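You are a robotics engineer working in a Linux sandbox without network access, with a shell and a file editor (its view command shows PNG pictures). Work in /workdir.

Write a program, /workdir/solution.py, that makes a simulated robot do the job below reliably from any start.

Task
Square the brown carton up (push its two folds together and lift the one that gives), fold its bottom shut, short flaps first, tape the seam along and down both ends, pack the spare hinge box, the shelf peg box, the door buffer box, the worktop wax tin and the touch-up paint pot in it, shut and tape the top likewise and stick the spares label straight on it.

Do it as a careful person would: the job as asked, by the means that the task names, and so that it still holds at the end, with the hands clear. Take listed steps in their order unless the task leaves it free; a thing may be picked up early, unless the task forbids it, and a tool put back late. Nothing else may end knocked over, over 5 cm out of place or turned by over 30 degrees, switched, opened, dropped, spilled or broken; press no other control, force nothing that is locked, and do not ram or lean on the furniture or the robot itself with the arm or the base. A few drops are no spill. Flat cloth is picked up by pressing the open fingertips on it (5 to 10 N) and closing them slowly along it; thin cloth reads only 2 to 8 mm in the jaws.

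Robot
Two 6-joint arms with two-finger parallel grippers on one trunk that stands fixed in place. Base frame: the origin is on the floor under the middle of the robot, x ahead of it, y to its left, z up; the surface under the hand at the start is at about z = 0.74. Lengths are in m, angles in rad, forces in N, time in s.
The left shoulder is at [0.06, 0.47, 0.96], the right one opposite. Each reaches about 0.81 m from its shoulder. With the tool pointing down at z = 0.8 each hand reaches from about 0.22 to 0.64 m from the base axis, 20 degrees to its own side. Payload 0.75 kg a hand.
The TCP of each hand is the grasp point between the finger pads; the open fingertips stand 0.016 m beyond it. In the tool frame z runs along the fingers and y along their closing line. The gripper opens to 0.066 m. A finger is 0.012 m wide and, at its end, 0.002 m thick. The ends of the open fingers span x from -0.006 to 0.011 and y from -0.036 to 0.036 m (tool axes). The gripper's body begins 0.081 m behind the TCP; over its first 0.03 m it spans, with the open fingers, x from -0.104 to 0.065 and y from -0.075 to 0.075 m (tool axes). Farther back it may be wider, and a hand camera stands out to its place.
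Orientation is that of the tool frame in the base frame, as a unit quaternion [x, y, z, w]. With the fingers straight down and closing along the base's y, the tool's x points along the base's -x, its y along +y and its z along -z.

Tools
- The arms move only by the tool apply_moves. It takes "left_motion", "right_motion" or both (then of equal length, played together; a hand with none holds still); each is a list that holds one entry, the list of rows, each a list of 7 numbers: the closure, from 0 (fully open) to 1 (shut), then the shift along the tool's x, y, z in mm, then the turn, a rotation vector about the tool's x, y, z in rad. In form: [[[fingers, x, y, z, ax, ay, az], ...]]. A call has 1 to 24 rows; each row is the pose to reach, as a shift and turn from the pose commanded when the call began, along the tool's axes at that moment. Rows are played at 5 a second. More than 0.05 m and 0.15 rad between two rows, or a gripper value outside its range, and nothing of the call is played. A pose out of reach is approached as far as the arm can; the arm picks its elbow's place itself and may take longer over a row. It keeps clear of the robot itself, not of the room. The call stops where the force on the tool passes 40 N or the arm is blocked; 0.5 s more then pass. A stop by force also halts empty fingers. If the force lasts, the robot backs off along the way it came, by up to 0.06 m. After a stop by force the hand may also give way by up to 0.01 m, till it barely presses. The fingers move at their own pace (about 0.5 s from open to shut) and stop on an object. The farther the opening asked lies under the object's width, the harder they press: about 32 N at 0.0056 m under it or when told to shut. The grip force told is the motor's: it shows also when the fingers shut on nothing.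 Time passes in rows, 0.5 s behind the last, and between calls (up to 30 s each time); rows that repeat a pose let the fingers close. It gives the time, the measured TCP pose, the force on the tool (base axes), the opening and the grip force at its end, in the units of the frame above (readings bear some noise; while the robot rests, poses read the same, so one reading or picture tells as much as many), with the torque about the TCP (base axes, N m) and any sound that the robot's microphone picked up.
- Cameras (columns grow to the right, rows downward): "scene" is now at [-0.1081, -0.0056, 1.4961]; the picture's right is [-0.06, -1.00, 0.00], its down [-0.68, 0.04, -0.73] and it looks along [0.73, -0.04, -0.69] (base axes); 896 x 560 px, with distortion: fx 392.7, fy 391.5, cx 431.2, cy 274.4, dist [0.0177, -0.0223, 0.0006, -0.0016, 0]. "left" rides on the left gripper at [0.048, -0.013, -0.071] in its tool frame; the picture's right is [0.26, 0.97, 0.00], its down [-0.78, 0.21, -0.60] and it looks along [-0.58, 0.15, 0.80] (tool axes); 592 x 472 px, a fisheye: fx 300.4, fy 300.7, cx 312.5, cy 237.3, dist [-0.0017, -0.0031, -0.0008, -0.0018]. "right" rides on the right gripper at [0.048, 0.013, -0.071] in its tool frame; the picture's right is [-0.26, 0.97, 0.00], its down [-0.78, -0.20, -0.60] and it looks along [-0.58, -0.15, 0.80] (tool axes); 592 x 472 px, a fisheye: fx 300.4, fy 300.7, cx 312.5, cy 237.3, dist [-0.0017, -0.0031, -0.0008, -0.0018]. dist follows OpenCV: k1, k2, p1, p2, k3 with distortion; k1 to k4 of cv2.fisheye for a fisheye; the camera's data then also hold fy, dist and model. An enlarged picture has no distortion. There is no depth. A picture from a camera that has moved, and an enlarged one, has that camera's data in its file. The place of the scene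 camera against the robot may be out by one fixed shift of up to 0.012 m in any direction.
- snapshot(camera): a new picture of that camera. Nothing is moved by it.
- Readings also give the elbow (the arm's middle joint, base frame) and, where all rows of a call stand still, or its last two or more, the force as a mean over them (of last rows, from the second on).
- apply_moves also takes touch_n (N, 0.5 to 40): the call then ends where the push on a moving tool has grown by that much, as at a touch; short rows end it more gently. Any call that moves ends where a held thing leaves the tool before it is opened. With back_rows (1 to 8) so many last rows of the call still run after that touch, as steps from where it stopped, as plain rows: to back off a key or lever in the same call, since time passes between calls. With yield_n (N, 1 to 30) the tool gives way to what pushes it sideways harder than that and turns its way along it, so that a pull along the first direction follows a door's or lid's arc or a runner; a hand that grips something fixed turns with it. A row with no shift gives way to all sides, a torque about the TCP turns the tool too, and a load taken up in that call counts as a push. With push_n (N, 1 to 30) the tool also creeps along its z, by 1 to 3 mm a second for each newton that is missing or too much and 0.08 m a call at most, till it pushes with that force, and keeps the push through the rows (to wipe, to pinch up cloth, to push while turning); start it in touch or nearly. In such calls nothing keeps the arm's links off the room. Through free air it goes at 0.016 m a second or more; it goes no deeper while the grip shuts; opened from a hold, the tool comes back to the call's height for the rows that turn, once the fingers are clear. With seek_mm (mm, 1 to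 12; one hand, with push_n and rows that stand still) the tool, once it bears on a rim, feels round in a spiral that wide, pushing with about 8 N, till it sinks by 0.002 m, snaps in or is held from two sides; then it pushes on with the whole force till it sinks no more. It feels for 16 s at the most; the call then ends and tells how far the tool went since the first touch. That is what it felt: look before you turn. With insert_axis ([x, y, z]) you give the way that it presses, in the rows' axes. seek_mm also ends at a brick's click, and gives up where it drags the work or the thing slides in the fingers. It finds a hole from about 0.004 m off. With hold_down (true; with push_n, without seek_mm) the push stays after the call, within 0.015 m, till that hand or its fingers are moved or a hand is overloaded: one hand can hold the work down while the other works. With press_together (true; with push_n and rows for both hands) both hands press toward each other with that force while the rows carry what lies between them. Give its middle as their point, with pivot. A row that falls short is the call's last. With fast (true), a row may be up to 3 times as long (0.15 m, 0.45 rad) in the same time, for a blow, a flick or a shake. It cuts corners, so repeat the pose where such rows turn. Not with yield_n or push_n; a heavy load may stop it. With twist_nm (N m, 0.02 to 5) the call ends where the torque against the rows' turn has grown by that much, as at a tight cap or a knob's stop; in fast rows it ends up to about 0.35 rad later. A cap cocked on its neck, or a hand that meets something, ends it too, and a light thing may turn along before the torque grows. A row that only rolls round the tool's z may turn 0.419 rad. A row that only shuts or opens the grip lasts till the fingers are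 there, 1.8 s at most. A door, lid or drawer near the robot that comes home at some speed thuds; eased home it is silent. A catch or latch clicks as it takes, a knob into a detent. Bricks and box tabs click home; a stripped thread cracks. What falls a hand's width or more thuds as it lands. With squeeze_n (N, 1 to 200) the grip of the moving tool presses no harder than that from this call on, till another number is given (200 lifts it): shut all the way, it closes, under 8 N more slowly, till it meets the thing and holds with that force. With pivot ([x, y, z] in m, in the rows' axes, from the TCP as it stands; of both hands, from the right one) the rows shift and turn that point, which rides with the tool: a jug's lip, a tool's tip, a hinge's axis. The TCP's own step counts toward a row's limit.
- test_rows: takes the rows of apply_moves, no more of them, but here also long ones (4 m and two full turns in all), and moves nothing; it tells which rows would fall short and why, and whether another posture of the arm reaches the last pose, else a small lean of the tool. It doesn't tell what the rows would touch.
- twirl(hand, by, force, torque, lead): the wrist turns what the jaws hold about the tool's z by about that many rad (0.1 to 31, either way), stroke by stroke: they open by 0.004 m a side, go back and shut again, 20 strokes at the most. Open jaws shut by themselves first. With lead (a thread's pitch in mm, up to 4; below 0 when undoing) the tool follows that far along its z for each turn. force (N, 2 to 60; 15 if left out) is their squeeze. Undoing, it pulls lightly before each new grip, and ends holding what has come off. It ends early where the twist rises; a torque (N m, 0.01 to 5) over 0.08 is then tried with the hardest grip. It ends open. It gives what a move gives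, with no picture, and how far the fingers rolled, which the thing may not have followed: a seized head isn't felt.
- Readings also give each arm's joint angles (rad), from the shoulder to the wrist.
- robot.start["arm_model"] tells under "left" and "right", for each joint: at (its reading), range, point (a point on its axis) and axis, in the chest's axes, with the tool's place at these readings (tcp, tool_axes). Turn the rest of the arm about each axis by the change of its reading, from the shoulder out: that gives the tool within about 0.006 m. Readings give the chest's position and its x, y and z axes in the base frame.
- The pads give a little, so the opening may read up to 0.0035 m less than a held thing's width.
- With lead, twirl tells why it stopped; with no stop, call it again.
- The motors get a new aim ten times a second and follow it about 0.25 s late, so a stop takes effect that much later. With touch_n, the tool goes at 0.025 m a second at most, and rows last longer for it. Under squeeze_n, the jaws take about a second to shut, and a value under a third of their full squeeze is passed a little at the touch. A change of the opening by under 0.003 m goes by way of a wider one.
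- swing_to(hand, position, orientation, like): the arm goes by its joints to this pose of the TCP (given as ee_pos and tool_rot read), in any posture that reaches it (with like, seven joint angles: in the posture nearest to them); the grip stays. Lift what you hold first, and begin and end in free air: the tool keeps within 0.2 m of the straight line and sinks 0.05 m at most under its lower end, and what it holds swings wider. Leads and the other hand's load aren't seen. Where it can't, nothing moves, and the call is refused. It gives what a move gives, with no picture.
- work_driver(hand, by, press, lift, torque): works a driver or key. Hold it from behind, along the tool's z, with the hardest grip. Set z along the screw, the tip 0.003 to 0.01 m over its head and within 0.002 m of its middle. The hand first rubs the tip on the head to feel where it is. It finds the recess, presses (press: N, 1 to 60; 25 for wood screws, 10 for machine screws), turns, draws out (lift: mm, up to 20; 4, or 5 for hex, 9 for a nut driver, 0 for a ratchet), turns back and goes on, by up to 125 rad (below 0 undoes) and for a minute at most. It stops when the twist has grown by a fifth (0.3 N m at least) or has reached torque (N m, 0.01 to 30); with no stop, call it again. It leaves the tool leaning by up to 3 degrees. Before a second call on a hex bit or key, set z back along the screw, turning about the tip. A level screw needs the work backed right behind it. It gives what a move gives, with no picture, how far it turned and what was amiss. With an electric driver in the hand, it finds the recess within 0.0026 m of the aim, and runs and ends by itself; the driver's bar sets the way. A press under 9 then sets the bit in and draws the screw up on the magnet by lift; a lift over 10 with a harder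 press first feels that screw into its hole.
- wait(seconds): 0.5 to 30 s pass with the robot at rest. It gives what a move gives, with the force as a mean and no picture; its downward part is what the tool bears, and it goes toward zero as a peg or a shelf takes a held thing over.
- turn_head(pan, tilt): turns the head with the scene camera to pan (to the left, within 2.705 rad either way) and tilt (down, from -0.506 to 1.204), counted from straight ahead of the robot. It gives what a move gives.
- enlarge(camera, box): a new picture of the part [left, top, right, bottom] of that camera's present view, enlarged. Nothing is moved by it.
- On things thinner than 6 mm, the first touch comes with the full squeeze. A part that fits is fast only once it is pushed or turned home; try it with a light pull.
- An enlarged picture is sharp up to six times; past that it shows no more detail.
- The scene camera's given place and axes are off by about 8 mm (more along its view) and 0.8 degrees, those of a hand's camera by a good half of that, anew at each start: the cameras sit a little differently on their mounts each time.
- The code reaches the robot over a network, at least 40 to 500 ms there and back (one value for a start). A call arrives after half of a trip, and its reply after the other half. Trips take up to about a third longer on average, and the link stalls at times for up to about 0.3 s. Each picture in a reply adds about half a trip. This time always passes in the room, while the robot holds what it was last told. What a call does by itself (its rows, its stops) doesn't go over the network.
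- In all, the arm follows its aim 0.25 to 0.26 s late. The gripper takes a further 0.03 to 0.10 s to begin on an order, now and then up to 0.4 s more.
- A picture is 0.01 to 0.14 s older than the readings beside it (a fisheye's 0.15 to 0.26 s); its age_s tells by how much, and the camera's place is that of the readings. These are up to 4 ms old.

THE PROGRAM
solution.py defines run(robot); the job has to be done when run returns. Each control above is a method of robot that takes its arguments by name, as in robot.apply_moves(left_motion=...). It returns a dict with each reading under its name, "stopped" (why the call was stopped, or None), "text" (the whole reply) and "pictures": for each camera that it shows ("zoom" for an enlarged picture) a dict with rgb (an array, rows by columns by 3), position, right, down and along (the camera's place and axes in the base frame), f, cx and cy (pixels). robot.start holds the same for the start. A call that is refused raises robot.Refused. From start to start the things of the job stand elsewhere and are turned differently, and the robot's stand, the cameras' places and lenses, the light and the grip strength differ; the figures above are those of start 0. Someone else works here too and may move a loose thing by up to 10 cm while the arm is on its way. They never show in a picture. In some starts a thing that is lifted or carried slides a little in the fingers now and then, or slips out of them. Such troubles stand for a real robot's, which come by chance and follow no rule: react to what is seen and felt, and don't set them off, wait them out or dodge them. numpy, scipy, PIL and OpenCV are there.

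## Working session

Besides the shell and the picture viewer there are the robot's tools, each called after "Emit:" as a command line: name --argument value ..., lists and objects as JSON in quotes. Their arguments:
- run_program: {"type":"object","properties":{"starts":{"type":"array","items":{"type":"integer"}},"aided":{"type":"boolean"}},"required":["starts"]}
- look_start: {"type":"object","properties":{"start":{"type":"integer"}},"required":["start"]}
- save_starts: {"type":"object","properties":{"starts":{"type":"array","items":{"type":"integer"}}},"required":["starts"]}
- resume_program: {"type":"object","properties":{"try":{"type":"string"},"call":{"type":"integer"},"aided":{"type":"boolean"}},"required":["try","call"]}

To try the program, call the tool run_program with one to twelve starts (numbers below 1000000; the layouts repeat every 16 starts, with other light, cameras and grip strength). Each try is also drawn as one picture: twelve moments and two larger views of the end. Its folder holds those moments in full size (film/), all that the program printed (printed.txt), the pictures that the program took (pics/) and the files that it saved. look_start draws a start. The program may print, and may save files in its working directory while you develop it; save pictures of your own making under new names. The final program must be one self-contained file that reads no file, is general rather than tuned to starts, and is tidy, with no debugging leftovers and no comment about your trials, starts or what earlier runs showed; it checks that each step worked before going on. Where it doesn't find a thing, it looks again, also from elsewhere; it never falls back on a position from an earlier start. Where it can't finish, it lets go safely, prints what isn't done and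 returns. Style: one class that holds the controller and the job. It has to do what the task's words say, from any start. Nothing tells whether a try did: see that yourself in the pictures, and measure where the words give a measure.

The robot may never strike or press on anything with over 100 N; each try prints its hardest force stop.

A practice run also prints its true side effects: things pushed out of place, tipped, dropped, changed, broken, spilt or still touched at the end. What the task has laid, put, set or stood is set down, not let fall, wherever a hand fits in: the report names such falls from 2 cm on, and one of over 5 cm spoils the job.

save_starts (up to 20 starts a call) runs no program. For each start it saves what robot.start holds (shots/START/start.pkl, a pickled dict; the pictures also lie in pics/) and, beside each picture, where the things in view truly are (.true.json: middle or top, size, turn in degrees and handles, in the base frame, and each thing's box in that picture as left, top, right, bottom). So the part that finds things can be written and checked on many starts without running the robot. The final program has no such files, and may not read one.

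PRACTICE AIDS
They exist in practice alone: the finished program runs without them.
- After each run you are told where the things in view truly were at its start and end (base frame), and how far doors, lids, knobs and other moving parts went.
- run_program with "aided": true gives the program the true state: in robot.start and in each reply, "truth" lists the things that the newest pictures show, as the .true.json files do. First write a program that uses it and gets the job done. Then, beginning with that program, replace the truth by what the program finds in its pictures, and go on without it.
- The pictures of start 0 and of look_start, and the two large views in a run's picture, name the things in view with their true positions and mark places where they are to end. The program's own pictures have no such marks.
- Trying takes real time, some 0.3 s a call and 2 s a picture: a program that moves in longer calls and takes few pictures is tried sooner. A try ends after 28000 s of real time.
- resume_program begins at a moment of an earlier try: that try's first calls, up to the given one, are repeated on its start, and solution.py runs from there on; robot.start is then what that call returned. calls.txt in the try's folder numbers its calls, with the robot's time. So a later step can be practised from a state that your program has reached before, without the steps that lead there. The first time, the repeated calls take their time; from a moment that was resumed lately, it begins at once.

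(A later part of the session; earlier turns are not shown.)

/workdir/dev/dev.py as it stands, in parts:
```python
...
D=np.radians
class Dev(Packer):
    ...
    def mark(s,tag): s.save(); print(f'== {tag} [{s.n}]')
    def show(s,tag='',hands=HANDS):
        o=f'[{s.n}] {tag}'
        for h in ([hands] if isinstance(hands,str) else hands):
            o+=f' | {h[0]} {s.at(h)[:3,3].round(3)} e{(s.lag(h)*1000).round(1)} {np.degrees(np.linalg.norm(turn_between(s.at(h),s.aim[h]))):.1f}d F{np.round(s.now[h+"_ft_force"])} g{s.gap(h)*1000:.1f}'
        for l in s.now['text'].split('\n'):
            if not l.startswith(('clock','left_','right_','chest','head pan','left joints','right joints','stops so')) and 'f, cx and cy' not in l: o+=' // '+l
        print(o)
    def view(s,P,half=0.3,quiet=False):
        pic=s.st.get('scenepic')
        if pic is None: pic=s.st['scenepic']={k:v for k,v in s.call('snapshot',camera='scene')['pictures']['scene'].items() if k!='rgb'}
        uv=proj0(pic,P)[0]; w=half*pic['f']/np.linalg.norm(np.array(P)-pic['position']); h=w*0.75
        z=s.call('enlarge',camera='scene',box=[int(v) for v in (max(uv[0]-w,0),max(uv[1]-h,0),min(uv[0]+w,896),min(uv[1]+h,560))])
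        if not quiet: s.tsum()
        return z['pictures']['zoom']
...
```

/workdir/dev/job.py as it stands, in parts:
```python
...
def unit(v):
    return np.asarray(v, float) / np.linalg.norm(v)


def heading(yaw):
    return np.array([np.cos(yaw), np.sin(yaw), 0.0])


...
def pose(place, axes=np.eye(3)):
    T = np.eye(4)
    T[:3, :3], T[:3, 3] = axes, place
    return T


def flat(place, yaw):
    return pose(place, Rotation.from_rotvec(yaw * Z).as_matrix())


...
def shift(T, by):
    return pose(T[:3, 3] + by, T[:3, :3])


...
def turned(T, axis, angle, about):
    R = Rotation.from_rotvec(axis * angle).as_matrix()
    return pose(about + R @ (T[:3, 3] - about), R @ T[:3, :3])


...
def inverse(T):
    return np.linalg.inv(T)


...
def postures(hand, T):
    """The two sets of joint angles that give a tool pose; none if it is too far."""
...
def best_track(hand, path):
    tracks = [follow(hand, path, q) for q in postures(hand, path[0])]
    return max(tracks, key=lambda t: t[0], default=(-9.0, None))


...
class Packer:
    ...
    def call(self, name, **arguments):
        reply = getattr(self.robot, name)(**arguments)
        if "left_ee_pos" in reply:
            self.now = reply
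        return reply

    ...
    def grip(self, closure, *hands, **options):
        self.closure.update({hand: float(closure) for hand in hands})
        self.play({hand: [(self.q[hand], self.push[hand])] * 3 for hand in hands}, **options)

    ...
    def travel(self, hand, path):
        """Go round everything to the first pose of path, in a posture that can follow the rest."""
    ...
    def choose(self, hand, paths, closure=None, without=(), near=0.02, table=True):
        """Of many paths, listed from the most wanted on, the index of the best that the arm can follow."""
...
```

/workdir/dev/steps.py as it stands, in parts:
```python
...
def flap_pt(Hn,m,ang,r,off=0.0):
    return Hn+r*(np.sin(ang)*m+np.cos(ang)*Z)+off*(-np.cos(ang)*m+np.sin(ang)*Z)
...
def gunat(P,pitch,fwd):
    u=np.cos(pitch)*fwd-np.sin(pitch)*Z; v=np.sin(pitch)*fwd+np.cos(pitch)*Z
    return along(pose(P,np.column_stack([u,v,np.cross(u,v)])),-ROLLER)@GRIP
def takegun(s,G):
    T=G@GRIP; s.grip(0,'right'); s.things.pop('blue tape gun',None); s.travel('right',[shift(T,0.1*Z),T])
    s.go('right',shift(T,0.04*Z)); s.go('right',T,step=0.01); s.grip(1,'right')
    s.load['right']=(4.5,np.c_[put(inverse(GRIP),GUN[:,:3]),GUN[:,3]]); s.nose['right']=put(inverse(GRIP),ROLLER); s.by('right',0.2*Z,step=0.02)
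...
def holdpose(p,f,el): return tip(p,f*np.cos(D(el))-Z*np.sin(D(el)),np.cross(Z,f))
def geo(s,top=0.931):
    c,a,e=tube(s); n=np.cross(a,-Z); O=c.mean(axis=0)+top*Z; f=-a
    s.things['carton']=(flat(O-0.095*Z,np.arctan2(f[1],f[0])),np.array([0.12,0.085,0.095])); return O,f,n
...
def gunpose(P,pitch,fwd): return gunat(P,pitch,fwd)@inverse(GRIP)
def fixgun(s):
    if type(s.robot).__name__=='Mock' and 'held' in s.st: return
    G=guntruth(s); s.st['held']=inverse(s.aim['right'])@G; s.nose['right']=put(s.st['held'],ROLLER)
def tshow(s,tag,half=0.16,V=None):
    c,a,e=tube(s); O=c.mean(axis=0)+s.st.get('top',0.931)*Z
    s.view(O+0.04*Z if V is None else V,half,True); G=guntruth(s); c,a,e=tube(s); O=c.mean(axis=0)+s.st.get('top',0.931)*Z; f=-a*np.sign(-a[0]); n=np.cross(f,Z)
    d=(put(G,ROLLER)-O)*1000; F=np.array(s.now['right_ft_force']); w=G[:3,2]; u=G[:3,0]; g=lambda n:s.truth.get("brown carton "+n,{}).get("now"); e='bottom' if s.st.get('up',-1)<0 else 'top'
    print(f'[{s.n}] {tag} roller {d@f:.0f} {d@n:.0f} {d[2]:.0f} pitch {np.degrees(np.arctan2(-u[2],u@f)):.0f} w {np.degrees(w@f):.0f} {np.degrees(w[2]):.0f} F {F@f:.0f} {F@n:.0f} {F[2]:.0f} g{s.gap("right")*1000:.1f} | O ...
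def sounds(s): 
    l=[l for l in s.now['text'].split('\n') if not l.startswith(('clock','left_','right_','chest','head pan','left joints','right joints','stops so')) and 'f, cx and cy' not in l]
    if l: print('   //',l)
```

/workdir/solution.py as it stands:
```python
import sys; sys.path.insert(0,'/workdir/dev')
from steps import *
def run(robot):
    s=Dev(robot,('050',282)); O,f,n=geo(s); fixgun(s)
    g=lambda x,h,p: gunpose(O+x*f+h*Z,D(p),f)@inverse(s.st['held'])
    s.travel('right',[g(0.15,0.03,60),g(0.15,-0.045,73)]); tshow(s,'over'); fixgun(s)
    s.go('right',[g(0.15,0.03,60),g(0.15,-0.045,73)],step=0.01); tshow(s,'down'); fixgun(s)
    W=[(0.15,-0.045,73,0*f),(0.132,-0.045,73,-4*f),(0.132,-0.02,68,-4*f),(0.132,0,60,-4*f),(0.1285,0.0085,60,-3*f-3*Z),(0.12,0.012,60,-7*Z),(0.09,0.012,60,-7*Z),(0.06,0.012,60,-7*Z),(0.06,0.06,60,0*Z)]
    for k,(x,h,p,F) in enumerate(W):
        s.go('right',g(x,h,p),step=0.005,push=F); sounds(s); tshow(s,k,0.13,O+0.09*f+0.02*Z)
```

Emit:
resume_program --try "050_start13" --call 282 --aided true

```text
start 13: the program ran to its end; ended at 648 s after 22 calls; force stops 0; side effects: spares carton right is still touched; spares carton back bottom is still touched; spares carton front bottom is still touched; spares gun is still touched; picture: runs/052_start13/film.png
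truly, at the start (base frame, m): brown carton middle [0.487, -0.142, 0.742], turned -112.0 degrees; spare hinge box middle [0.392, 0.192, 0.757], turned 100.0 degrees; brown carton inside top [0.445, -0.126, 0.828], turned -112.0 degrees; shelf peg box middle [0.338, 0.027, 0.753], turned -52.0 degrees; door buffer box middle [0.494, 0.179, 0.755], turned -62.0 degrees; worktop wax tin middle [0.37, 0.286, 0.753], turned -118.0 degrees; touch-up paint pot middle [0.48, 0.069, 0.765], turned -167.0 degrees; spares label middle [0.609, 0.121, 0.815], turned -94.0 degrees; brown carton left bottom flap middle [0.416, -0.076, 0.749], turned to 0.0 degrees (shut 90.0, open 0.0); brown carton front bottom flap middle [0.399, -0.107, 0.742], turned to 0.0 degrees (shut 90.0, open 0.0); brown carton back bottom flap middle [0.337, -0.265, 0.752], turned to 0.0 degrees (shut 90.0, open 0.0); brown carton left wall middle [0.499, -0.109, 0.749], turned to 2.0 degrees (shut 90.0, open 0.0); label feeder middle [0.635, 0.119, 0.777], turned -94.0 degrees; brown carton back wall middle [0.424, -0.3, 0.752], turned to 178.0 degrees (shut 90.0, open 0.0); brown carton left top flap middle [0.583, -0.143, 0.749], turned to 0.0 degrees (shut 90.0, open 0.0); brown carton front top flap middle [0.574, -0.177, 0.742], turned to 0.0 degrees (shut 90.0, open 0.0)
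truly, at the end (base frame, m): brown carton middle [0.39, -0.09, 0.876], turned -159.0 degrees; spare hinge box middle [0.392, 0.192, 0.757], turned 100.0 degrees; shelf peg box middle [0.338, 0.027, 0.753], turned -52.0 degrees; door buffer box middle [0.494, 0.179, 0.755], turned -62.0 degrees; worktop wax tin middle [0.37, 0.286, 0.753], turned -118.0 degrees; touch-up paint pot middle [0.479, 0.074, 0.765], turned -164.0 degrees; spares label middle [0.609, 0.121, 0.815], turned -94.0 degrees; brown carton right bottom flap middle [0.349, -0.197, 0.923], turned to 90.1 degrees (shut 90.0, open 0.0); brown carton right wall middle [0.309, -0.214, 0.876], turned to 91.5 degrees (shut 90.0, open 0.0); brown carton back bottom flap middle [0.44, -0.21, 0.927], turned to 90.3 degrees (shut 90.0, open 0.0); brown carton front bottom flap middle [0.405, -0.13, 0.932], turned to 84.0 degrees (shut 90.0, open 0.0); blue tape gun middle [0.456, -0.156, 1.134], turned 21.0 degrees; brown carton back wall middle [0.456, -0.251, 0.876], turned to 88.5 degrees (shut 90.0, open 0.0); brown carton right top flap middle [0.309, -0.214, 0.787], turned to 0.5 degrees (shut 90.0, open 0.0); brown carton left bottom flap middle [0.497, -0.143, 0.923], turned to 90.0 degrees (shut 90.0, open 0.0); brown carton back top flap middle [0.456, -0.251, 0.783], turned to -0.1 degrees (shut 90.0, open 0.0)
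truly, parts that move: brown carton left bottom flap turns from 90 (shut) to 0 (open) degrees: 0 at the start, 0 to 90 on the way, 90 at the end; brown carton front bottom flap turns from 90 (shut) to 0 (open) degrees: 0 at the start, 0 to 90.1 on the way, 84 at the end; brown carton back bottom flap turns from 90 (shut) to 0 (open) degrees: 0 at the start, 0 to 90.3 on the way, 90.3 at the end; brown carton left wall turns from 90 (shut) to 0 (open) degrees: 2 at the start, 2 to 2 on the way, 2 at the end; brown carton back wall turns from 90 (shut) to 0 (open) degrees: 178 at the start, 88.5 to 178 on the way, 88.5 at the end; brown carton left top flap turns from 90 (shut) to 0 (open) degrees: 0 at the start, 0 to 0 on the way, 0 at the end; brown carton front top flap turns from 90 (shut) to 0 (open) degrees: 0 at the start, 0 to 0 on the way, 0 at the end; brown carton right bottom flap turns from 90 (shut) to 0 (open) degrees: 90.1 at the start, 90.1 to 90.1 on the way, 90.1 at the end
[284] over roller 147 -2 33 pitch 60 w 1 0 F 1 -0 -2 g21.9 | O [ 0.422 -0.169] 21 F82.6 B90.3 []
[286] down roller 150 7 -46 pitch 73 w 1 1 F -6 1 -6 g21.9 | O [ 0.422 -0.169] 21 F82.6 B90.3 []
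[288] 0 roller 151 -3 -53 pitch 73 w 0 -0 F 6 -0 -2 g21.9 | O [ 0.422 -0.169] 21 F82.6 B90.3 []
[290] 1 roller 136 -9 -55 pitch 72 w -0 -3 F 9 1 -2 g21.8 | O [ 0.422 -0.169] 21 F82.6 B90.3 []
[292] 2 roller 138 -11 -28 pitch 67 w -1 -4 F 8 -0 -2 g21.8 | O [ 0.422 -0.169] 21 F82.6 B90.3 []
[294] 3 roller 138 -11 -8 pitch 59 w -1 -4 F 6 -1 -2 g21.8 | O [ 0.422 -0.169] 21 F82.6 B90.3 []
   // ['heard: rip']
[296] 4 roller 136 -12 -0 pitch 58 w -1 -4 F 3 1 -4 g21.9 | O [ 0.422 -0.169] 21 F82.6 B90.3 []
[298] 5 roller 130 -9 2 pitch 57 w -1 -4 F 7 -0 -0 g22.3 | O [ 0.422 -0.169] 21 F82.6 B90.3 []
[300] 6 roller 126 2 13 pitch 52 w 1 -1 F 9 -1 -1 g23.2 | O [ 0.422 -0.169] 21 F82.6 B90.3 []
[302] 7 roller 81 -3 9 pitch 55 w 1 -1 F 3 -1 -1 g22.6 | O [ 0.422 -0.169] 21 F90.1 B90.3 []
   // ['heard: rip']
[304] 8 roller 63 -6 55 pitch 60 w -1 -3 F -2 1 -6 g21.9 | O [ 0.423 -0.169] 21 F84.0 B90.3 []
```

```bash
cd /workdir; python3 dev/mont.py last -9 3 560
```

```text
/workdir/runs/052_start13 9 (1680, 1053)
```

View /workdir/tmp/m.png

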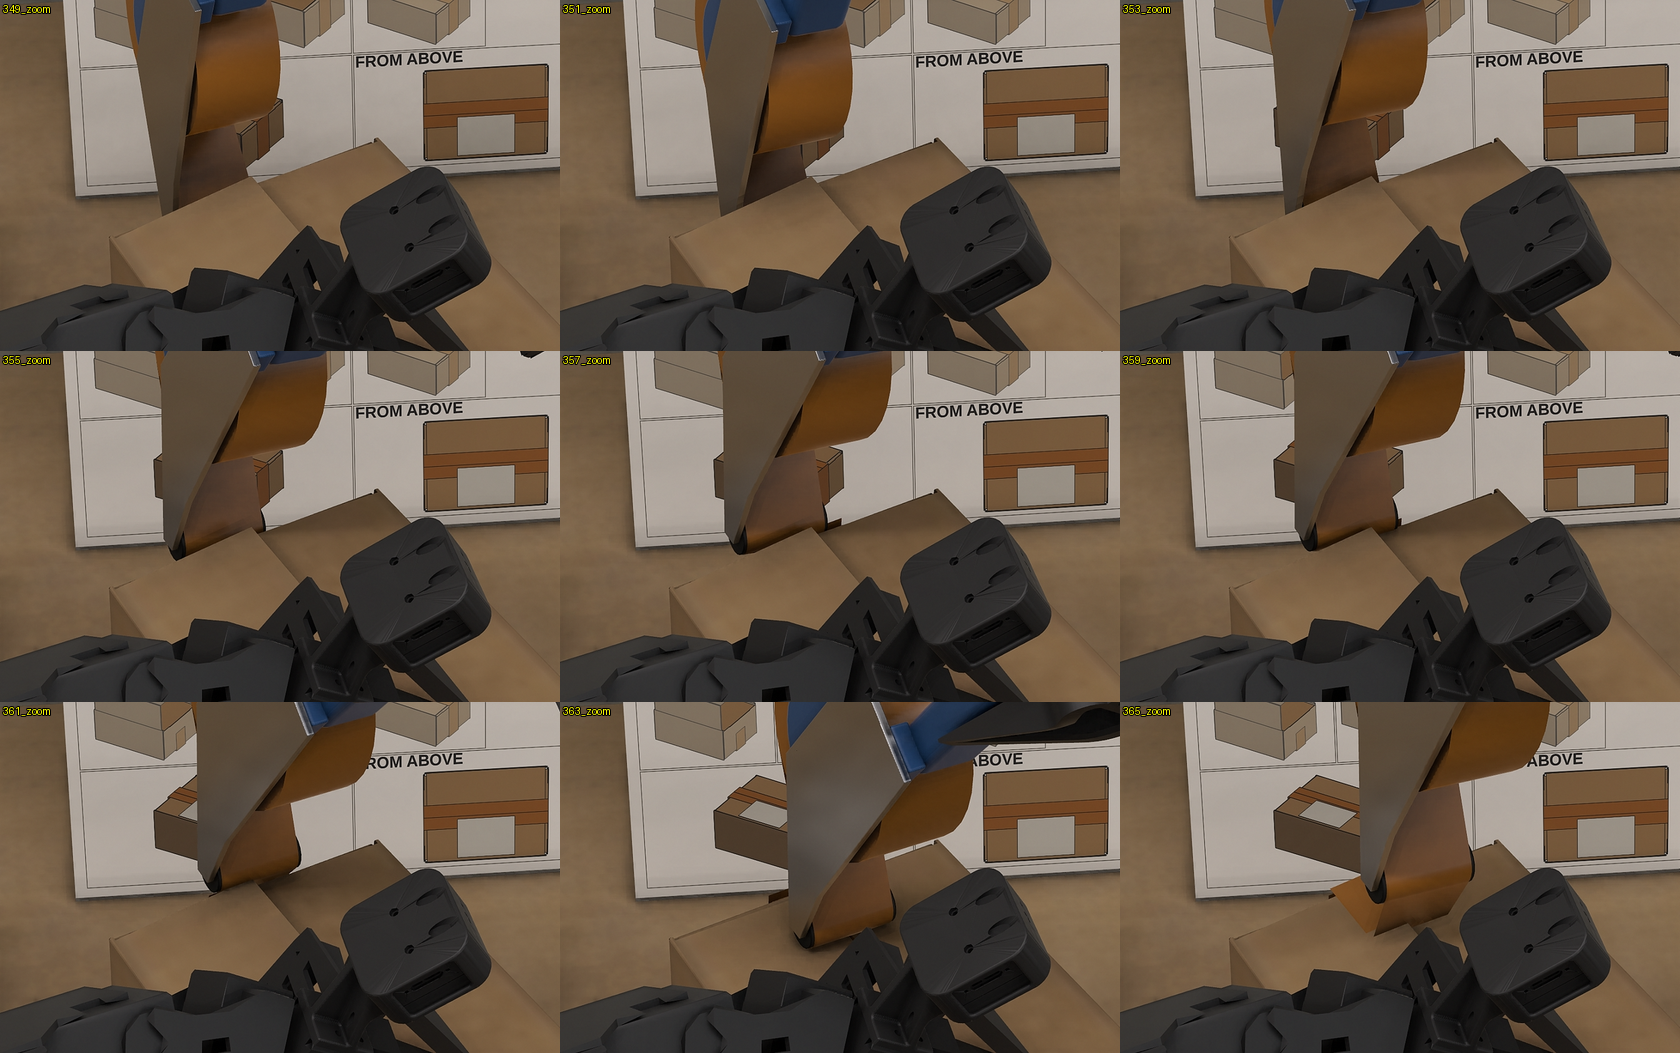

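```bash
cd /workdir; cat runs/048*/solution.py; cat runs/048*/printed.txt | cut -c1-220
```

```text
import sys; sys.path.insert(0,'/workdir/dev')
from steps import *
def geo(s):
    c,a,e=tube(s); n=np.cross(a,-Z); O=c.mean(axis=0)+0.931*Z; f=-a
    s.things['carton']=(flat(O-0.095*Z,np.arctan2(f[1],f[0])),np.array([0.12,0.085,0.095])); return O,f,n
def run(robot):
    s=Dev(robot,('047',240)); V=[0.43,-0.17,0.9]
    for k in ('flapF','flapB'): s.things.pop(k)
    s.by('right',0.007*Z); d=np.array([-0.05,0.005,0])
    s.move({h:shift(s.aim[h],d) for h in HANDS},step=0.008); s.view(V,0.25); O,f,n=geo(s); print('#',O)
    s.by('left',0.09*Z-0.02*n); s.grip(0,'left'); s.view(V,0.25); O,f,n=geo(s)
    L=holdpose(O-0.062*f+0.006*n+0.008*Z,heading(D(-79)),30); P=[shift(L,0.07*Z-0.01*n),L]
    s.by('right',0.03*f,step=0.008)
    s.travel('left',P); s.go('left',L,step=0.008,push=-11*Z); s.show('hold'); s.view(V,0.25)
    s.by('right',0.08*Z); s.view(V,0.25); s.show('held','left'); s.mark('held')
    G=flat([0.546,-0.595,0.769],D(-8)); takegun(s,G); s.show('gun','right'); s.mark('gun')
   T[243] wall 87.7 | bot L90.0 R90.0 F90.2 B90.3 | top F8.2 | ([0.402, -0.093, 0.876], -151.0, 90)
# [ 0.4402 -0.1689  0.931 ]
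   T[246] wall 87.7 | bot L90.0 R90.0 F49.8 B90.3 | top R0.6 B-2.9 | ([0.402, -0.092, 0.876], -151.0, 90)
[249] hold | l [ 0.386 -0.185  0.946] e[ 0.2  4.8 -0.9] 0.7d F[-1. -0. 12.] g65.9 | r [ 0.461 -0.182  0.95 ] e[-2.5  9.4  9.4] 1.4d F[-4. -3. 10.] g0.1
   T[250] wall 89.1 | bot L90.0 R90.0 F80.8 B90.3 | top R0.6 | ([0.411, -0.066, 0.875], -151.0, 90)
   T[252] wall 89.1 | bot L90.0 R90.0 F80.9 B90.3 | top R0.6 | ([0.411, -0.066, 0.875], -151.0, 90)
[252] held | l [ 0.386 -0.185  0.946] e[-0.   4.5 -0.8] 0.6d F[ 0. -0. 12.] g65.9
== held [252]
[259] gun | r [ 0.465 -0.604  0.963] e[-1.  -3.3 -2.3] 0.7d F[-1. -0. -6.] g21.9
== gun [259]
```

```bash
cd /workdir; cat > solution.py <<'E'
import sys; sys.path.insert(0,'/workdir/dev')
from steps import *
def run(robot):
    s=Dev(robot,('048',243)); V=[0.43,-0.17,0.9]; O,f,n=geo(s)
    s.by('right',0.04*f,step=0.008)
    s.by('left',0.08*Z-0.06*n); s.grip(0,'left'); s.view(V,0.25); O,f,n=geo(s)
    Hn=O-0.083*n-0.05*f-0.002*Z
    P=[holdpose(flap_pt(Hn,n,D(t),0.066,off),n,33) for t,off in ((40,0.03),(45,0.008),(60,0.008),(75,0.008),(90,0.008))]
    s.travel('left',P); s.go('left',P[1:],step=0.008,push=[0*Z,-3*Z,-5*Z,-8*Z]); s.show('F','left'); s.view(V,0.25)
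    T=s.aim['left']; piv=put(T,[0,0,TIP])+0.033*f
    Q=[turned(T,n,D(-3)*np.sign(np.cross(n,-f)[2])*-1,piv)]; Q.append(turned(Q[0],Z,D(29),piv)); Q.append(turned(T,Z,D(29),piv))
    print('#',[put(q,[[0,0.033,TIP],[0,-0.033,TIP]])[:,2].round(4) for q in Q],best_track('left',[T]+Q)[0])
    s.go('left',Q,step=0.008,push=[-6*Z,-6*Z,-12*Z]); s.show('straddle','left'); s.view(V,0.25)
    s.by('right',0.08*Z); s.view(V,0.25); s.mark('held')
    G=flat([0.546,-0.595,0.769],D(-8)); takegun(s,G); s.show('gun','right'); s.view(V,0.25); s.mark('gun')
E
python3 dev/dry.py 13 r 2>&1 | tail
```

```text
dry ok 262 0.1 s
# [array([0.937 , 0.9405]), array([0.937 , 0.9405]), array([0.937, 0.937])] 0.0383612003033684
```

Emit:
resume_program --try "048_start13" --call 243 --aided true

```text
start 13: the program ran to its end; ended at 603 s after 19 calls; force stops 0; side effects: spares carton back bottom is still touched; spares carton front bottom is still touched; spares gun is still touched; picture: runs/053_start13/film.png
truly, at the start (base frame, m): brown carton middle [0.487, -0.142, 0.742], turned -112.0 degrees; spare hinge box middle [0.392, 0.192, 0.757], turned 100.0 degrees; brown carton inside top [0.445, -0.126, 0.828], turned -112.0 degrees; shelf peg box middle [0.338, 0.027, 0.753], turned -52.0 degrees; door buffer box middle [0.494, 0.179, 0.755], turned -62.0 degrees; worktop wax tin middle [0.37, 0.286, 0.753], turned -118.0 degrees; touch-up paint pot middle [0.48, 0.069, 0.765], turned -167.0 degrees; spares label middle [0.609, 0.121, 0.815], turned -94.0 degrees; brown carton left bottom flap middle [0.416, -0.076, 0.749], turned to 0.0 degrees (shut 90.0, open 0.0); brown carton front bottom flap middle [0.399, -0.107, 0.742], turned to 0.0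 degrees (shut 90.0, open 0.0); brown carton back bottom flap middle [0.337, -0.265, 0.752], turned to 0.0 degrees (shut 90.0, open 0.0); brown carton left wall middle [0.499, -0.109, 0.749], turned to 2.0 degrees (shut 90.0, open 0.0); label feeder middle [0.635, 0.119, 0.777], turned -94.0 degrees; brown carton back wall middle [0.424, -0.3, 0.752], turned to 178.0 degrees (shut 90.0, open 0.0); brown carton left top flap middle [0.583, -0.143, 0.749], turned to 0.0 degrees (shut 90.0, open 0.0); brown carton front top flap middle [0.574, -0.177, 0.742], turned to 0.0 degrees (shut 90.0, open 0.0)
truly, at the end (base frame, m): brown carton middle [0.415, -0.079, 0.876], turned -150.0 degrees; brown carton inside top [0.459, -0.153, 0.921], turned -150.0 degrees; shelf peg box middle [0.338, 0.027, 0.753], turned -52.0 degrees; door buffer box middle [0.494, 0.179, 0.755], turned -62.0 degrees; touch-up paint pot middle [0.479, 0.074, 0.765], turned -164.0 degrees; spares label middle [0.609, 0.121, 0.815], turned -94.0 degrees; brown carton right bottom flap middle [0.393, -0.19, 0.923], turned to 90.0 degrees (shut 90.0, open 0.0); brown carton front bottom flap middle [0.437, -0.116, 0.928], turned to 87.9 degrees (shut 90.0, open 0.0); brown carton right wall middle [0.357, -0.214, 0.876], turned to 92.1 degrees (shut 90.0, open 0.0); brown carton back bottom flap middle [0.487, -0.188, 0.927], turned to 90.3 degrees (shut 90.0, open 0.0); blue tape gun middle [0.547, -0.594, 0.967], turned -8.0 degrees; brown carton back wall middle [0.509, -0.225, 0.876], turned to 87.9 degrees (shut 90.0, open 0.0); brown carton left bottom flap middle [0.531, -0.113, 0.923], turned to 90.0 degrees (shut 90.0, open 0.0); brown carton right top flap middle [0.357, -0.214, 0.786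], turned to 0.6 degrees (shut 90.0, open 0.0); brown carton front top flap middle [0.418, -0.083, 0.782], turned to 6.7 degrees (shut 90.0, open 0.0); brown carton left wall middle [0.567, -0.09, 0.876], turned to 92.1 degrees (shut 90.0, open 0.0)
truly, parts that move: brown carton left bottom flap turns from 90 (shut) to 0 (open) degrees: 0 at the start, 0 to 90 on the way, 90 at the end; brown carton front bottom flap turns from 90 (shut) to 0 (open) degrees: 0 at the start, 0 to 90.3 on the way, 87.9 at the end; brown carton back bottom flap turns from 90 (shut) to 0 (open) degrees: 0 at the start, 0 to 90.3 on the way, 90.3 at the end; brown carton left wall turns from 90 (shut) to 0 (open) degrees: 2 at the start, 2 to 92.1 on the way, 92.1 at the end; brown carton back wall turns from 90 (shut) to 0 (open) degrees: 178 at the start, 87.9 to 178 on the way, 87.9 at the end; brown carton left top flap turns from 90 (shut) to 0 (open) degrees: 0 at the start, 0 to 0 on the way, 0 at the end; brown carton front top flap turns from 90 (shut) to 0 (open) degrees: 0 at the start, 0 to 8.2 on the way, 6.7 at the end; brown carton right bottom flap turns from 90 (shut) to 0 (open) degrees: 90 at the start, 89.9 to 90 on the way, 90 at the end
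   T[247] wall 92.1 | bot R90.0 F51.4 B90.3 | top R0.6 F7.7 B-2.6 | ([0.414, -0.078, 0.876], -150.0, 90)
[249] F | l [ 0.401 -0.146  0.948] e[0.  2.8 2.1] 0.7d F[-2.  2.  7.] g65.6
   T[250] wall 92.1 | bot L90.0 R90.0 F90.3 B90.3 | top B-2.2 | ([0.415, -0.078, 0.876], -150.0, 90)
# [array([0.937 , 0.9405]), array([0.937 , 0.9405]), array([0.937, 0.937])] 0.21330981154668427
[251] straddle | l [ 0.405 -0.162  0.94 ] e[-2.7  3.4 -6. ] 1.2d F[-1.  2.  7.] g65.7
   T[252] wall 92.1 | bot L90.0 R90.0 F87.8 B90.3 | top R0.6 | ([0.415, -0.078, 0.876], -150.0, 90)
   T[254] wall 92.1 | bot L90.0 R90.0 F87.9 B90.3 | top R0.6 F7.1 | ([0.415, -0.078, 0.876], -150.0, 90)
== held [254]
[261] gun | r [ 0.465 -0.604  0.962] e[-1.1 -3.4 -2.5] 0.8d F[ 0.  0. -6.] g21.6
   T[262] wall 92.1 | bot L90.0 R90.0 F87.9 B90.3 | top R0.6 | ([0.415, -0.079, 0.876], -150.0, 90)
== gun [262]
```

```bash
cd /workdir; python3 dev/mont.py last -5 3 500
```

```text
/workdir/runs/053_start13 5 (1500, 628)
```

View /workdir/tmp/m.png

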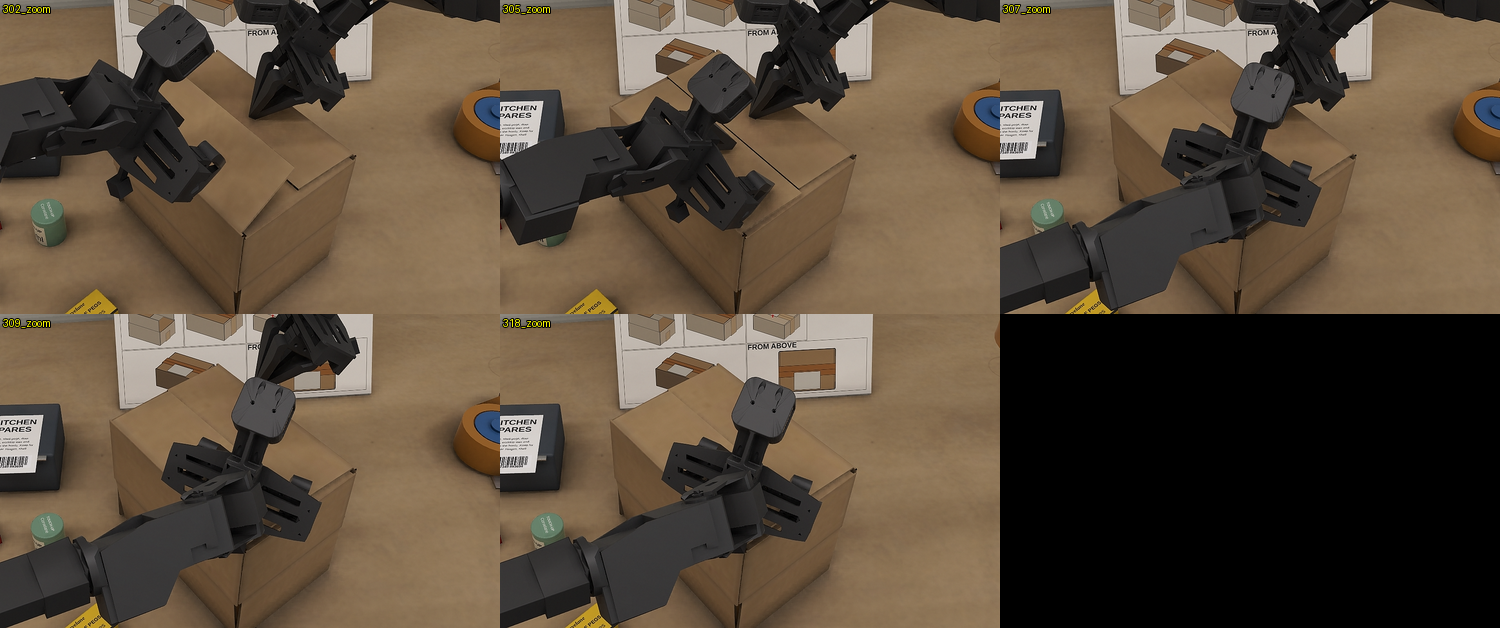

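```bash
cd /workdir; cat > solution.py <<'E'
import sys; sys.path.insert(0,'/workdir/dev')
from steps import *
def run(robot):
    s=Dev(robot,('053',262)); O,f,n=geo(s); s.st['held']=inverse(GRIP)
    s.go('left',s.aim['left'],push=-16*Z)
    g=lambda x,h,p: gunpose(O+x*f+h*Z,D(p),f)@inverse(s.st['held'])
    s.travel('right',[g(0.15,0.03,60),g(0.15,-0.045,73),g(0.13,0.01,58),g(-0.132,0.012,47),g(-0.132,-0.075,47),g(-0.132,-0.075,68)]); tshow(s,'over'); fixgun(s)
    s.go('right',[g(0.155,0.03,60),g(0.155,-0.045,74)],step=0.01); tshow(s,'down'); fixgun(s)
    W=[(0.132,-0.045,74,-8*f),(0.132,-0.02,68,-8*f),(0.132,0,60,-7*f),(0.1285,0.0085,60,-5*f-4*Z),(0.12,0.012,60,-2*f-7*Z),(0.08,0.012,60,-8*Z),(0.035,0.012,64,-8*Z)]
    for k,(x,h,p,F) in enumerate(W):
        s.go('right',g(x,h,p),step=0.005,push=F); sounds(s); tshow(s,k,0.15,O+0.06*f+0.02*Z)
    s.mark('half')
    s.by('left',0.04*Z-0.03*n,step=0.01); tshow(s,'off',0.2)
    L=holdpose(O-0.05*n+0.0*f+0.008*Z,n,33); s.go('left',shift(L,0.04*Z-0.03*n)); tshow(s,'aside',0.2)
    s.go('left',[shift(L,0.01*Z),L],step=0.008,push=[0*Z,-14*Z]); s.show('hold','left'); tshow(s,'hold',0.2); s.mark('hop')
E
python3 dev/dry.py 13 r 2>&1 | tail
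```

```text
Traceback (most recent call last):
  File "/workdir/dev/dry.py", line 37, in <module>
    with contextlib.redirect_stdout(o): runpy.run_path('/workdir/solution.py')['run'](m)
  File "/workdir/solution.py", line 7, in run
    s.travel('right',[g(0.15,0.03,60),g(0.15,-0.045,73),g(0.13,0.01,58),g(-0.132,0.012,47),g(-0.132,-0.075,47),g(-0.132,-0.075,68)]); tshow(s,'over'); fixgun(s)
  File "/workdir/dev/job.py", line 378, in travel
    raise Trouble(f"the {hand} hand cannot reach {path[0][:3, 3].round(2)}")
job.Trouble: the right hand cannot reach [ 0.52 -0.11  1.17]
```

```bash
cd /workdir; python3 - <<'E'
import sys; sys.path.insert(0,'dev')
from steps import *
for O,yaw in (([0.459,-0.153],30),([0.44,-0.165],30),([0.42,-0.165],30),([0.42,-0.165],20),([0.42,-0.165],10)):
  for top in (0.931,0.848):
    f=heading(D(yaw)); o=np.array([*O,top]); out=[]
    for x,h,p in [(0.15,0.03,55),(0.15,0.03,60),(0.155,-0.045,74),(0.132,-0.045,72),(0.132,-0.02,64),(0.132,0,55),(0.03,0.012,60),(-0.132,0.012,47),(-0.132,-0.06,47),(-0.132,-0.06,68)]:
        qs=postures('right',gunat(o+x*f+h*Z,D(p),f))
        if qs:
            q=max(qs,key=leeway); m=np.r_[q-Q_MIN,Q_MAX-q,q[2]-CRANK-0.2]; out.append(f'{m.min():.2f}/{m.argmin()}')
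        else: out.append('  --  ')
    print(O,yaw,top,*out)
E
```

```text
[0.459, -0.153] 30 0.931 0.48/12 -0.11/12   --     --   0.27/12 0.75/12 0.94/10 0.89/8 0.65/8 0.97/10
[0.459, -0.153] 30 0.848 0.85/12 0.59/12   --   0.22/12 0.68/12 0.95/7 1.18/10 0.61/8 0.40/8 0.92/8
[0.44, -0.165] 30 0.931 0.64/12 0.29/12   --     --   0.49/12 0.87/12 0.95/10 0.86/8 0.61/8 0.96/10
[0.44, -0.165] 30 0.848 0.97/12 0.74/12   --   0.47/12 0.83/12 1.03/7 1.19/10 0.57/8 0.36/8 0.85/8
[0.42, -0.165] 30 0.931 0.74/12 0.45/12   --   0.17/12 0.62/12 0.96/12 0.97/10 0.84/8 0.59/8 0.96/10
[0.42, -0.165] 30 0.848 1.04/7 0.84/12 0.25/12 0.61/12 0.89/7 1.08/7 1.21/10 0.55/8 0.32/8 0.80/8
[0.42, -0.165] 20 0.931 0.82/12 0.56/12   --   0.36/12 0.71/12 1.02/12 1.08/10 0.74/11 0.60/8 1.04/8
[0.42, -0.165] 20 0.848 1.08/7 0.92/12 0.43/12 0.73/12 0.95/7 1.13/7 1.24/8 0.57/8 0.35/8 0.78/8
[0.42, -0.165] 10 0.931 0.88/12 0.65/12 0.09/12 0.50/12 0.79/12 1.07/12 1.14/11 0.54/9 0.65/9 0.85/11
[0.42, -0.165] 10 0.848 1.12/7 0.99/12 0.58/12 0.81/7 0.99/7 1.16/7 1.22/11 0.67/8 0.47/8 0.81/8
```

```bash
cd /workdir; python3 - <<'E'
p='solution.py'; t=open(p).read()
t=t.replace("[g(0.15,0.03,60),g(0.15,-0.045,73),g(0.13,0.01,58),g(-0.132,0.012,47),g(-0.132,-0.075,47),g(-0.132,-0.075,68)]","[g(0.15,0.03,53),g(0.14,-0.022,63),g(0.13,0.01,55),g(-0.132,0.012,47),g(-0.132,-0.075,47),g(-0.132,-0.075,68)]")
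t=t.replace("[g(0.155,0.03,60),g(0.155,-0.045,74)]","[g(0.15,0.03,53),g(0.147,-0.022,62)]")
t=t.replace("(0.132,-0.045,74,-8*f),(0.132,-0.02,68,-8*f),(0.132,0,60,-7*f),(0.1285,0.0085,60,","(0.132,-0.022,65,-8*f),(0.132,0,58,-7*f),(0.1285,0.0085,56,").replace("(0.12,0.012,60,","(0.12,0.012,56,")
open(p,'w').write(t)
E
python3 dev/dry.py 13 r 2>&1 | tail
```

```text
dry ok 286 0.4 s
```

Emit:
resume_program --try "053_start13" --call 262 --aided true

```text
start 13: the program ran to its end; ended at 630 s after 24 calls; force stops 0; side effects: spares carton front bottom is still touched; spares gun is still touched; picture: runs/054_start13/film.png
truly, at the start (base frame, m): brown carton middle [0.487, -0.142, 0.742], turned -112.0 degrees; spare hinge box middle [0.392, 0.192, 0.757], turned 100.0 degrees; brown carton inside top [0.445, -0.126, 0.828], turned -112.0 degrees; shelf peg box middle [0.338, 0.027, 0.753], turned -52.0 degrees; door buffer box middle [0.494, 0.179, 0.755], turned -62.0 degrees; worktop wax tin middle [0.37, 0.286, 0.753], turned -118.0 degrees; touch-up paint pot middle [0.48, 0.069, 0.765], turned -167.0 degrees; spares label middle [0.609, 0.121, 0.815], turned -94.0 degrees; brown carton left bottom flap middle [0.416, -0.076, 0.749], turned to 0.0 degrees (shut 90.0, open 0.0); brown carton front bottom flap middle [0.399, -0.107, 0.742], turned to 0.0 degrees (shut 90.0, open 0.0); brown carton back bottom flap middle [0.337, -0.265, 0.752], turned to 0.0 degrees (shut 90.0, open 0.0); brown carton left wall middle [0.499, -0.109, 0.749], turned to 2.0 degrees (shut 90.0, open 0.0); label feeder middle [0.635, 0.119, 0.777], turned -94.0 degrees; brown carton back wall middle [0.424, -0.3, 0.752], turned to 178.0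 degrees (shut 90.0, open 0.0); brown carton left top flap middle [0.583, -0.143, 0.749], turned to 0.0 degrees (shut 90.0, open 0.0); brown carton front top flap middle [0.574, -0.177, 0.742], turned to 0.0 degrees (shut 90.0, open 0.0)
truly, at the end (base frame, m): brown carton middle [0.325, -0.146, 0.876], turned -152.0 degrees; spare hinge box middle [0.392, 0.192, 0.757], turned 100.0 degrees; brown carton inside top [0.365, -0.223, 0.921], turned -152.0 degrees; shelf peg box middle [0.338, 0.027, 0.753], turned -52.0 degrees; door buffer box middle [0.494, 0.179, 0.755], turned -62.0 degrees; worktop wax tin middle [0.37, 0.286, 0.753], turned -118.0 degrees; touch-up paint pot middle [0.479, 0.074, 0.765], turned -164.0 degrees; spares label middle [0.609, 0.121, 0.815], turned -94.0 degrees; brown carton left bottom flap middle [0.433, -0.186, 0.924], turned to 89.1 degrees (shut 90.0, open 0.0); brown carton front bottom flap middle [0.344, -0.183, 0.938], turned to 74.6 degrees (shut 90.0, open 0.0); blue tape gun middle [0.476, -0.149, 1.072], turned 24.0 degrees; brown carton left wall middle [0.472, -0.167, 0.876], turned to 89.1 degrees (shut 90.0, open 0.0); brown carton back bottom flap middle [0.387, -0.27, 0.953], turned to 53.2 degrees (shut 90.0, open 0.0); brown carton left top flap middle [0.473, -0.167, 0.786], turned to -0.7 degrees (shut 90.0, open 0.0); brown carton front top flap middle [0.326, -0.147, 0.783], turned to 2.1 degrees (shut 90.0, open 0.0); brown carton right bottom flap middle [0.295, -0.26, 0.923], turned to 89.9 degrees (shut 90.0, open 0.0)
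truly, parts that move: brown carton left bottom flap turns from 90 (shut) to 0 (open) degrees: 0 at the start, 0 to 90.2 on the way, 89.1 at the end; brown carton front bottom flap turns from 90 (shut) to 0 (open) degrees: 0 at the start, 0 to 90.3 on the way, 74.6 at the end; brown carton back bottom flap turns from 90 (shut) to 0 (open) degrees: 0 at the start, 0 to 90.3 on the way, 53.2 at the end; brown carton left wall turns from 90 (shut) to 0 (open) degrees: 2 at the start, 2 to 91.8 on the way, 89.1 at the end; brown carton back wall turns from 90 (shut) to 0 (open) degrees: 178 at the start, 87.9 to 178 on the way, 90.9 at the end; brown carton left top flap turns from 90 (shut) to 0 (open) degrees: 0 at the start, -0.7 to 0 on the way, -0.7 at the end; brown carton front top flap turns from 90 (shut) to 0 (open) degrees: 0 at the start, 0 to 8.3 on the way, 2.1 at the end; brown carton right bottom flap turns from 90 (shut) to 0 (open) degrees: 90 at the start, 89.9 to 90.3 on the way, 89.9 at the end
[266] over roller 149 13 25 pitch 54 w 1 3 F -4 -1 -5 g21.9 | O [ 0.46  -0.151] 30 F88.0 B90.3 []
[268] down roller 142 7 -23 pitch 63 w -1 0 F -5 -0 -7 g21.9 | O [ 0.46  -0.151] 30 F88.0 B90.3 []
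   // ['heard: rip']
[270] 0 roller 139 4 -24 pitch 62 w 0 0 F -1 -0 -6 g22.5 | O [ 0.458 -0.151] 30 F87.9 B90.3 []
[272] 1 roller 138 -3 -10 pitch 56 w -1 -1 F 9 0 -2 g22.5 | O [ 0.458 -0.152] 30 F87.9 B90.3 []
   // ['heard: rip']
[274] 2 roller 136 -1 -8 pitch 55 w -1 -1 F 8 -0 -2 g22.5 | O [ 0.456 -0.153] 30 F87.9 B90.3 []
[276] 3 roller 135 1 -7 pitch 54 w 0 0 F 8 -0 -3 g22.7 | O [ 0.455 -0.154] 30 F87.8 B90.3 []
[278] 4 roller 131 -5 2 pitch 54 w 5 3 F 11 -1 -4 g23.9 | O [ 0.444 -0.171] 27 F90.3 B89.7 []
[280] 5 roller 125 -7 5 pitch 58 w 4 2 F 5 0 -0 g23.0 | O [ 0.407 -0.195] 28 F90.3 B53.2 []
== half [280]
[282] off roller 144 -10 -9 pitch 67 w 2 1 F 3 -0 -3 g21.7 | O [ 0.365 -0.224] 28 F53.1 B53.2 []
[284] aside roller 142 -10 -10 pitch 67 w 2 1 F 2 1 -3 g21.7 | O [ 0.365 -0.224] 28 F53.1 B53.2 []
[285] hold | l [ 0.427 -0.092  0.952] e[-1.5  4.   4.5] 1.5d F[ 2. -1. 16.] g65.0
[286] hold roller 143 -8 -10 pitch 67 w 2 1 F 2 0 -3 g21.7 | O [ 0.364 -0.222] 28 F74.4 B53.2 []
== hop [286]
```

```bash
cd /workdir; python3 dev/mont.py last -9 3 520
```

```text
/workdir/runs/054_start13 9 (1560, 978)
```

View /workdir/tmp/m.png

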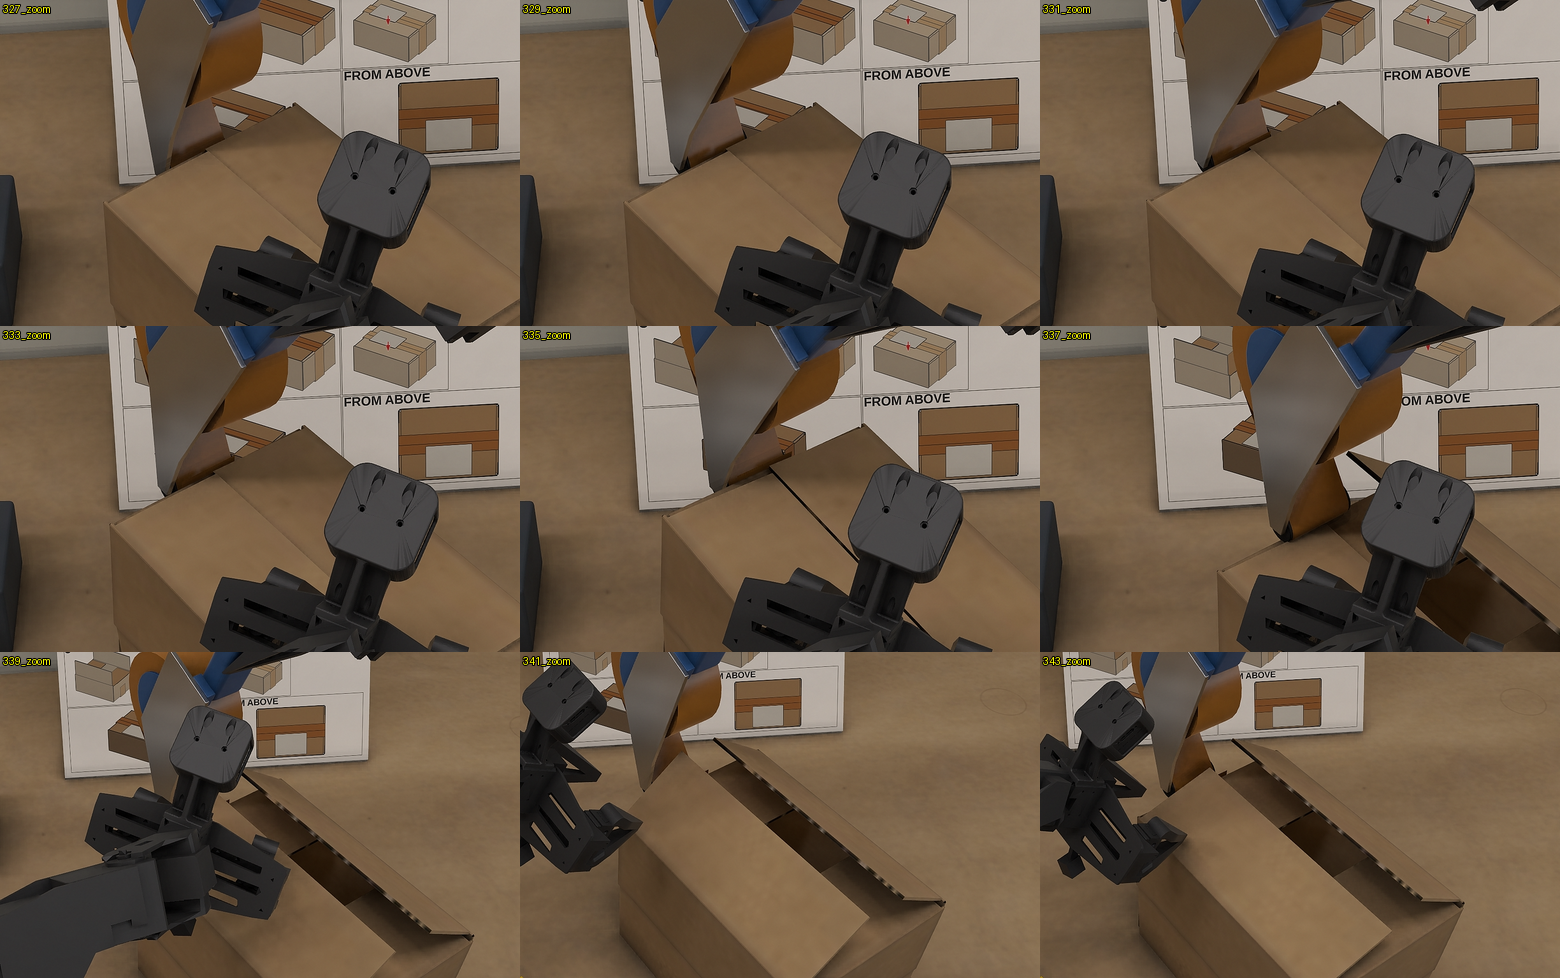

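```bash
cd /workdir; cat >> dev/steps.py <<'E'
EYE={'left':(np.array([0.048,-0.013,-0.071]),unit([-0.58,0.15,0.80])),'right':(np.array([0.048,0.013,-0.071]),unit([-0.58,-0.15,0.80]))}
def handlook(s,hand,target,places,half=0.1,off=(0,0,0)):
    c=[]
    for p in places:
        v=unit(target-p); R0=Rotation.align_vectors([v],[unit(EYE[hand][1]+np.array(off))])[0]
        for r in range(0,360,20):
            R=(Rotation.from_rotvec(v*D(r))*R0).as_matrix(); c.append([pose(p-R@EYE[hand][0],R)])
    s.travel(hand,c[s.choose(hand,c)])
    pic=s.call('snapshot',camera=hand)['pictures'][hand]; uv=proj0(pic,target)[0]; w=half*pic['f']/np.linalg.norm(target-pic['position']); h=w*0.8
    return s.call('enlarge',camera=hand,box=[int(v) for v in (max(uv[0]-w,0),max(uv[1]-h,0),min(uv[0]+w,592),min(uv[1]+h,472))])
E
cat > solution.py <<'E'
import sys; sys.path.insert(0,'/workdir/dev')
from steps import *
def run(robot):
    s=Dev(robot,('054',286)); O,f,n=geo(s); s.by('left',0.05*Z-0.04*n); s.grip(0,'left')
    T=O+0.125*f-0.02*Z
    handlook(s,'left',T,[T+0.1*f-0.2*n+h*Z for h in (0.0,0.04,0.08)],0.08,(-0.4,0,0))
    s.by('right',0.03*f+0.02*Z,step=0.005); sounds(s); s.call('snapshot',camera='left')
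    handlook(s,'left',T,[T+0.12*f-0.18*n+h*Z for h in (0.0,0.04,0.08)],0.1,(-0.4,0,0))
E
python3 dev/dry.py 13 r 2>&1 | tail
```

```text
dry ok 296 0.1 s
```

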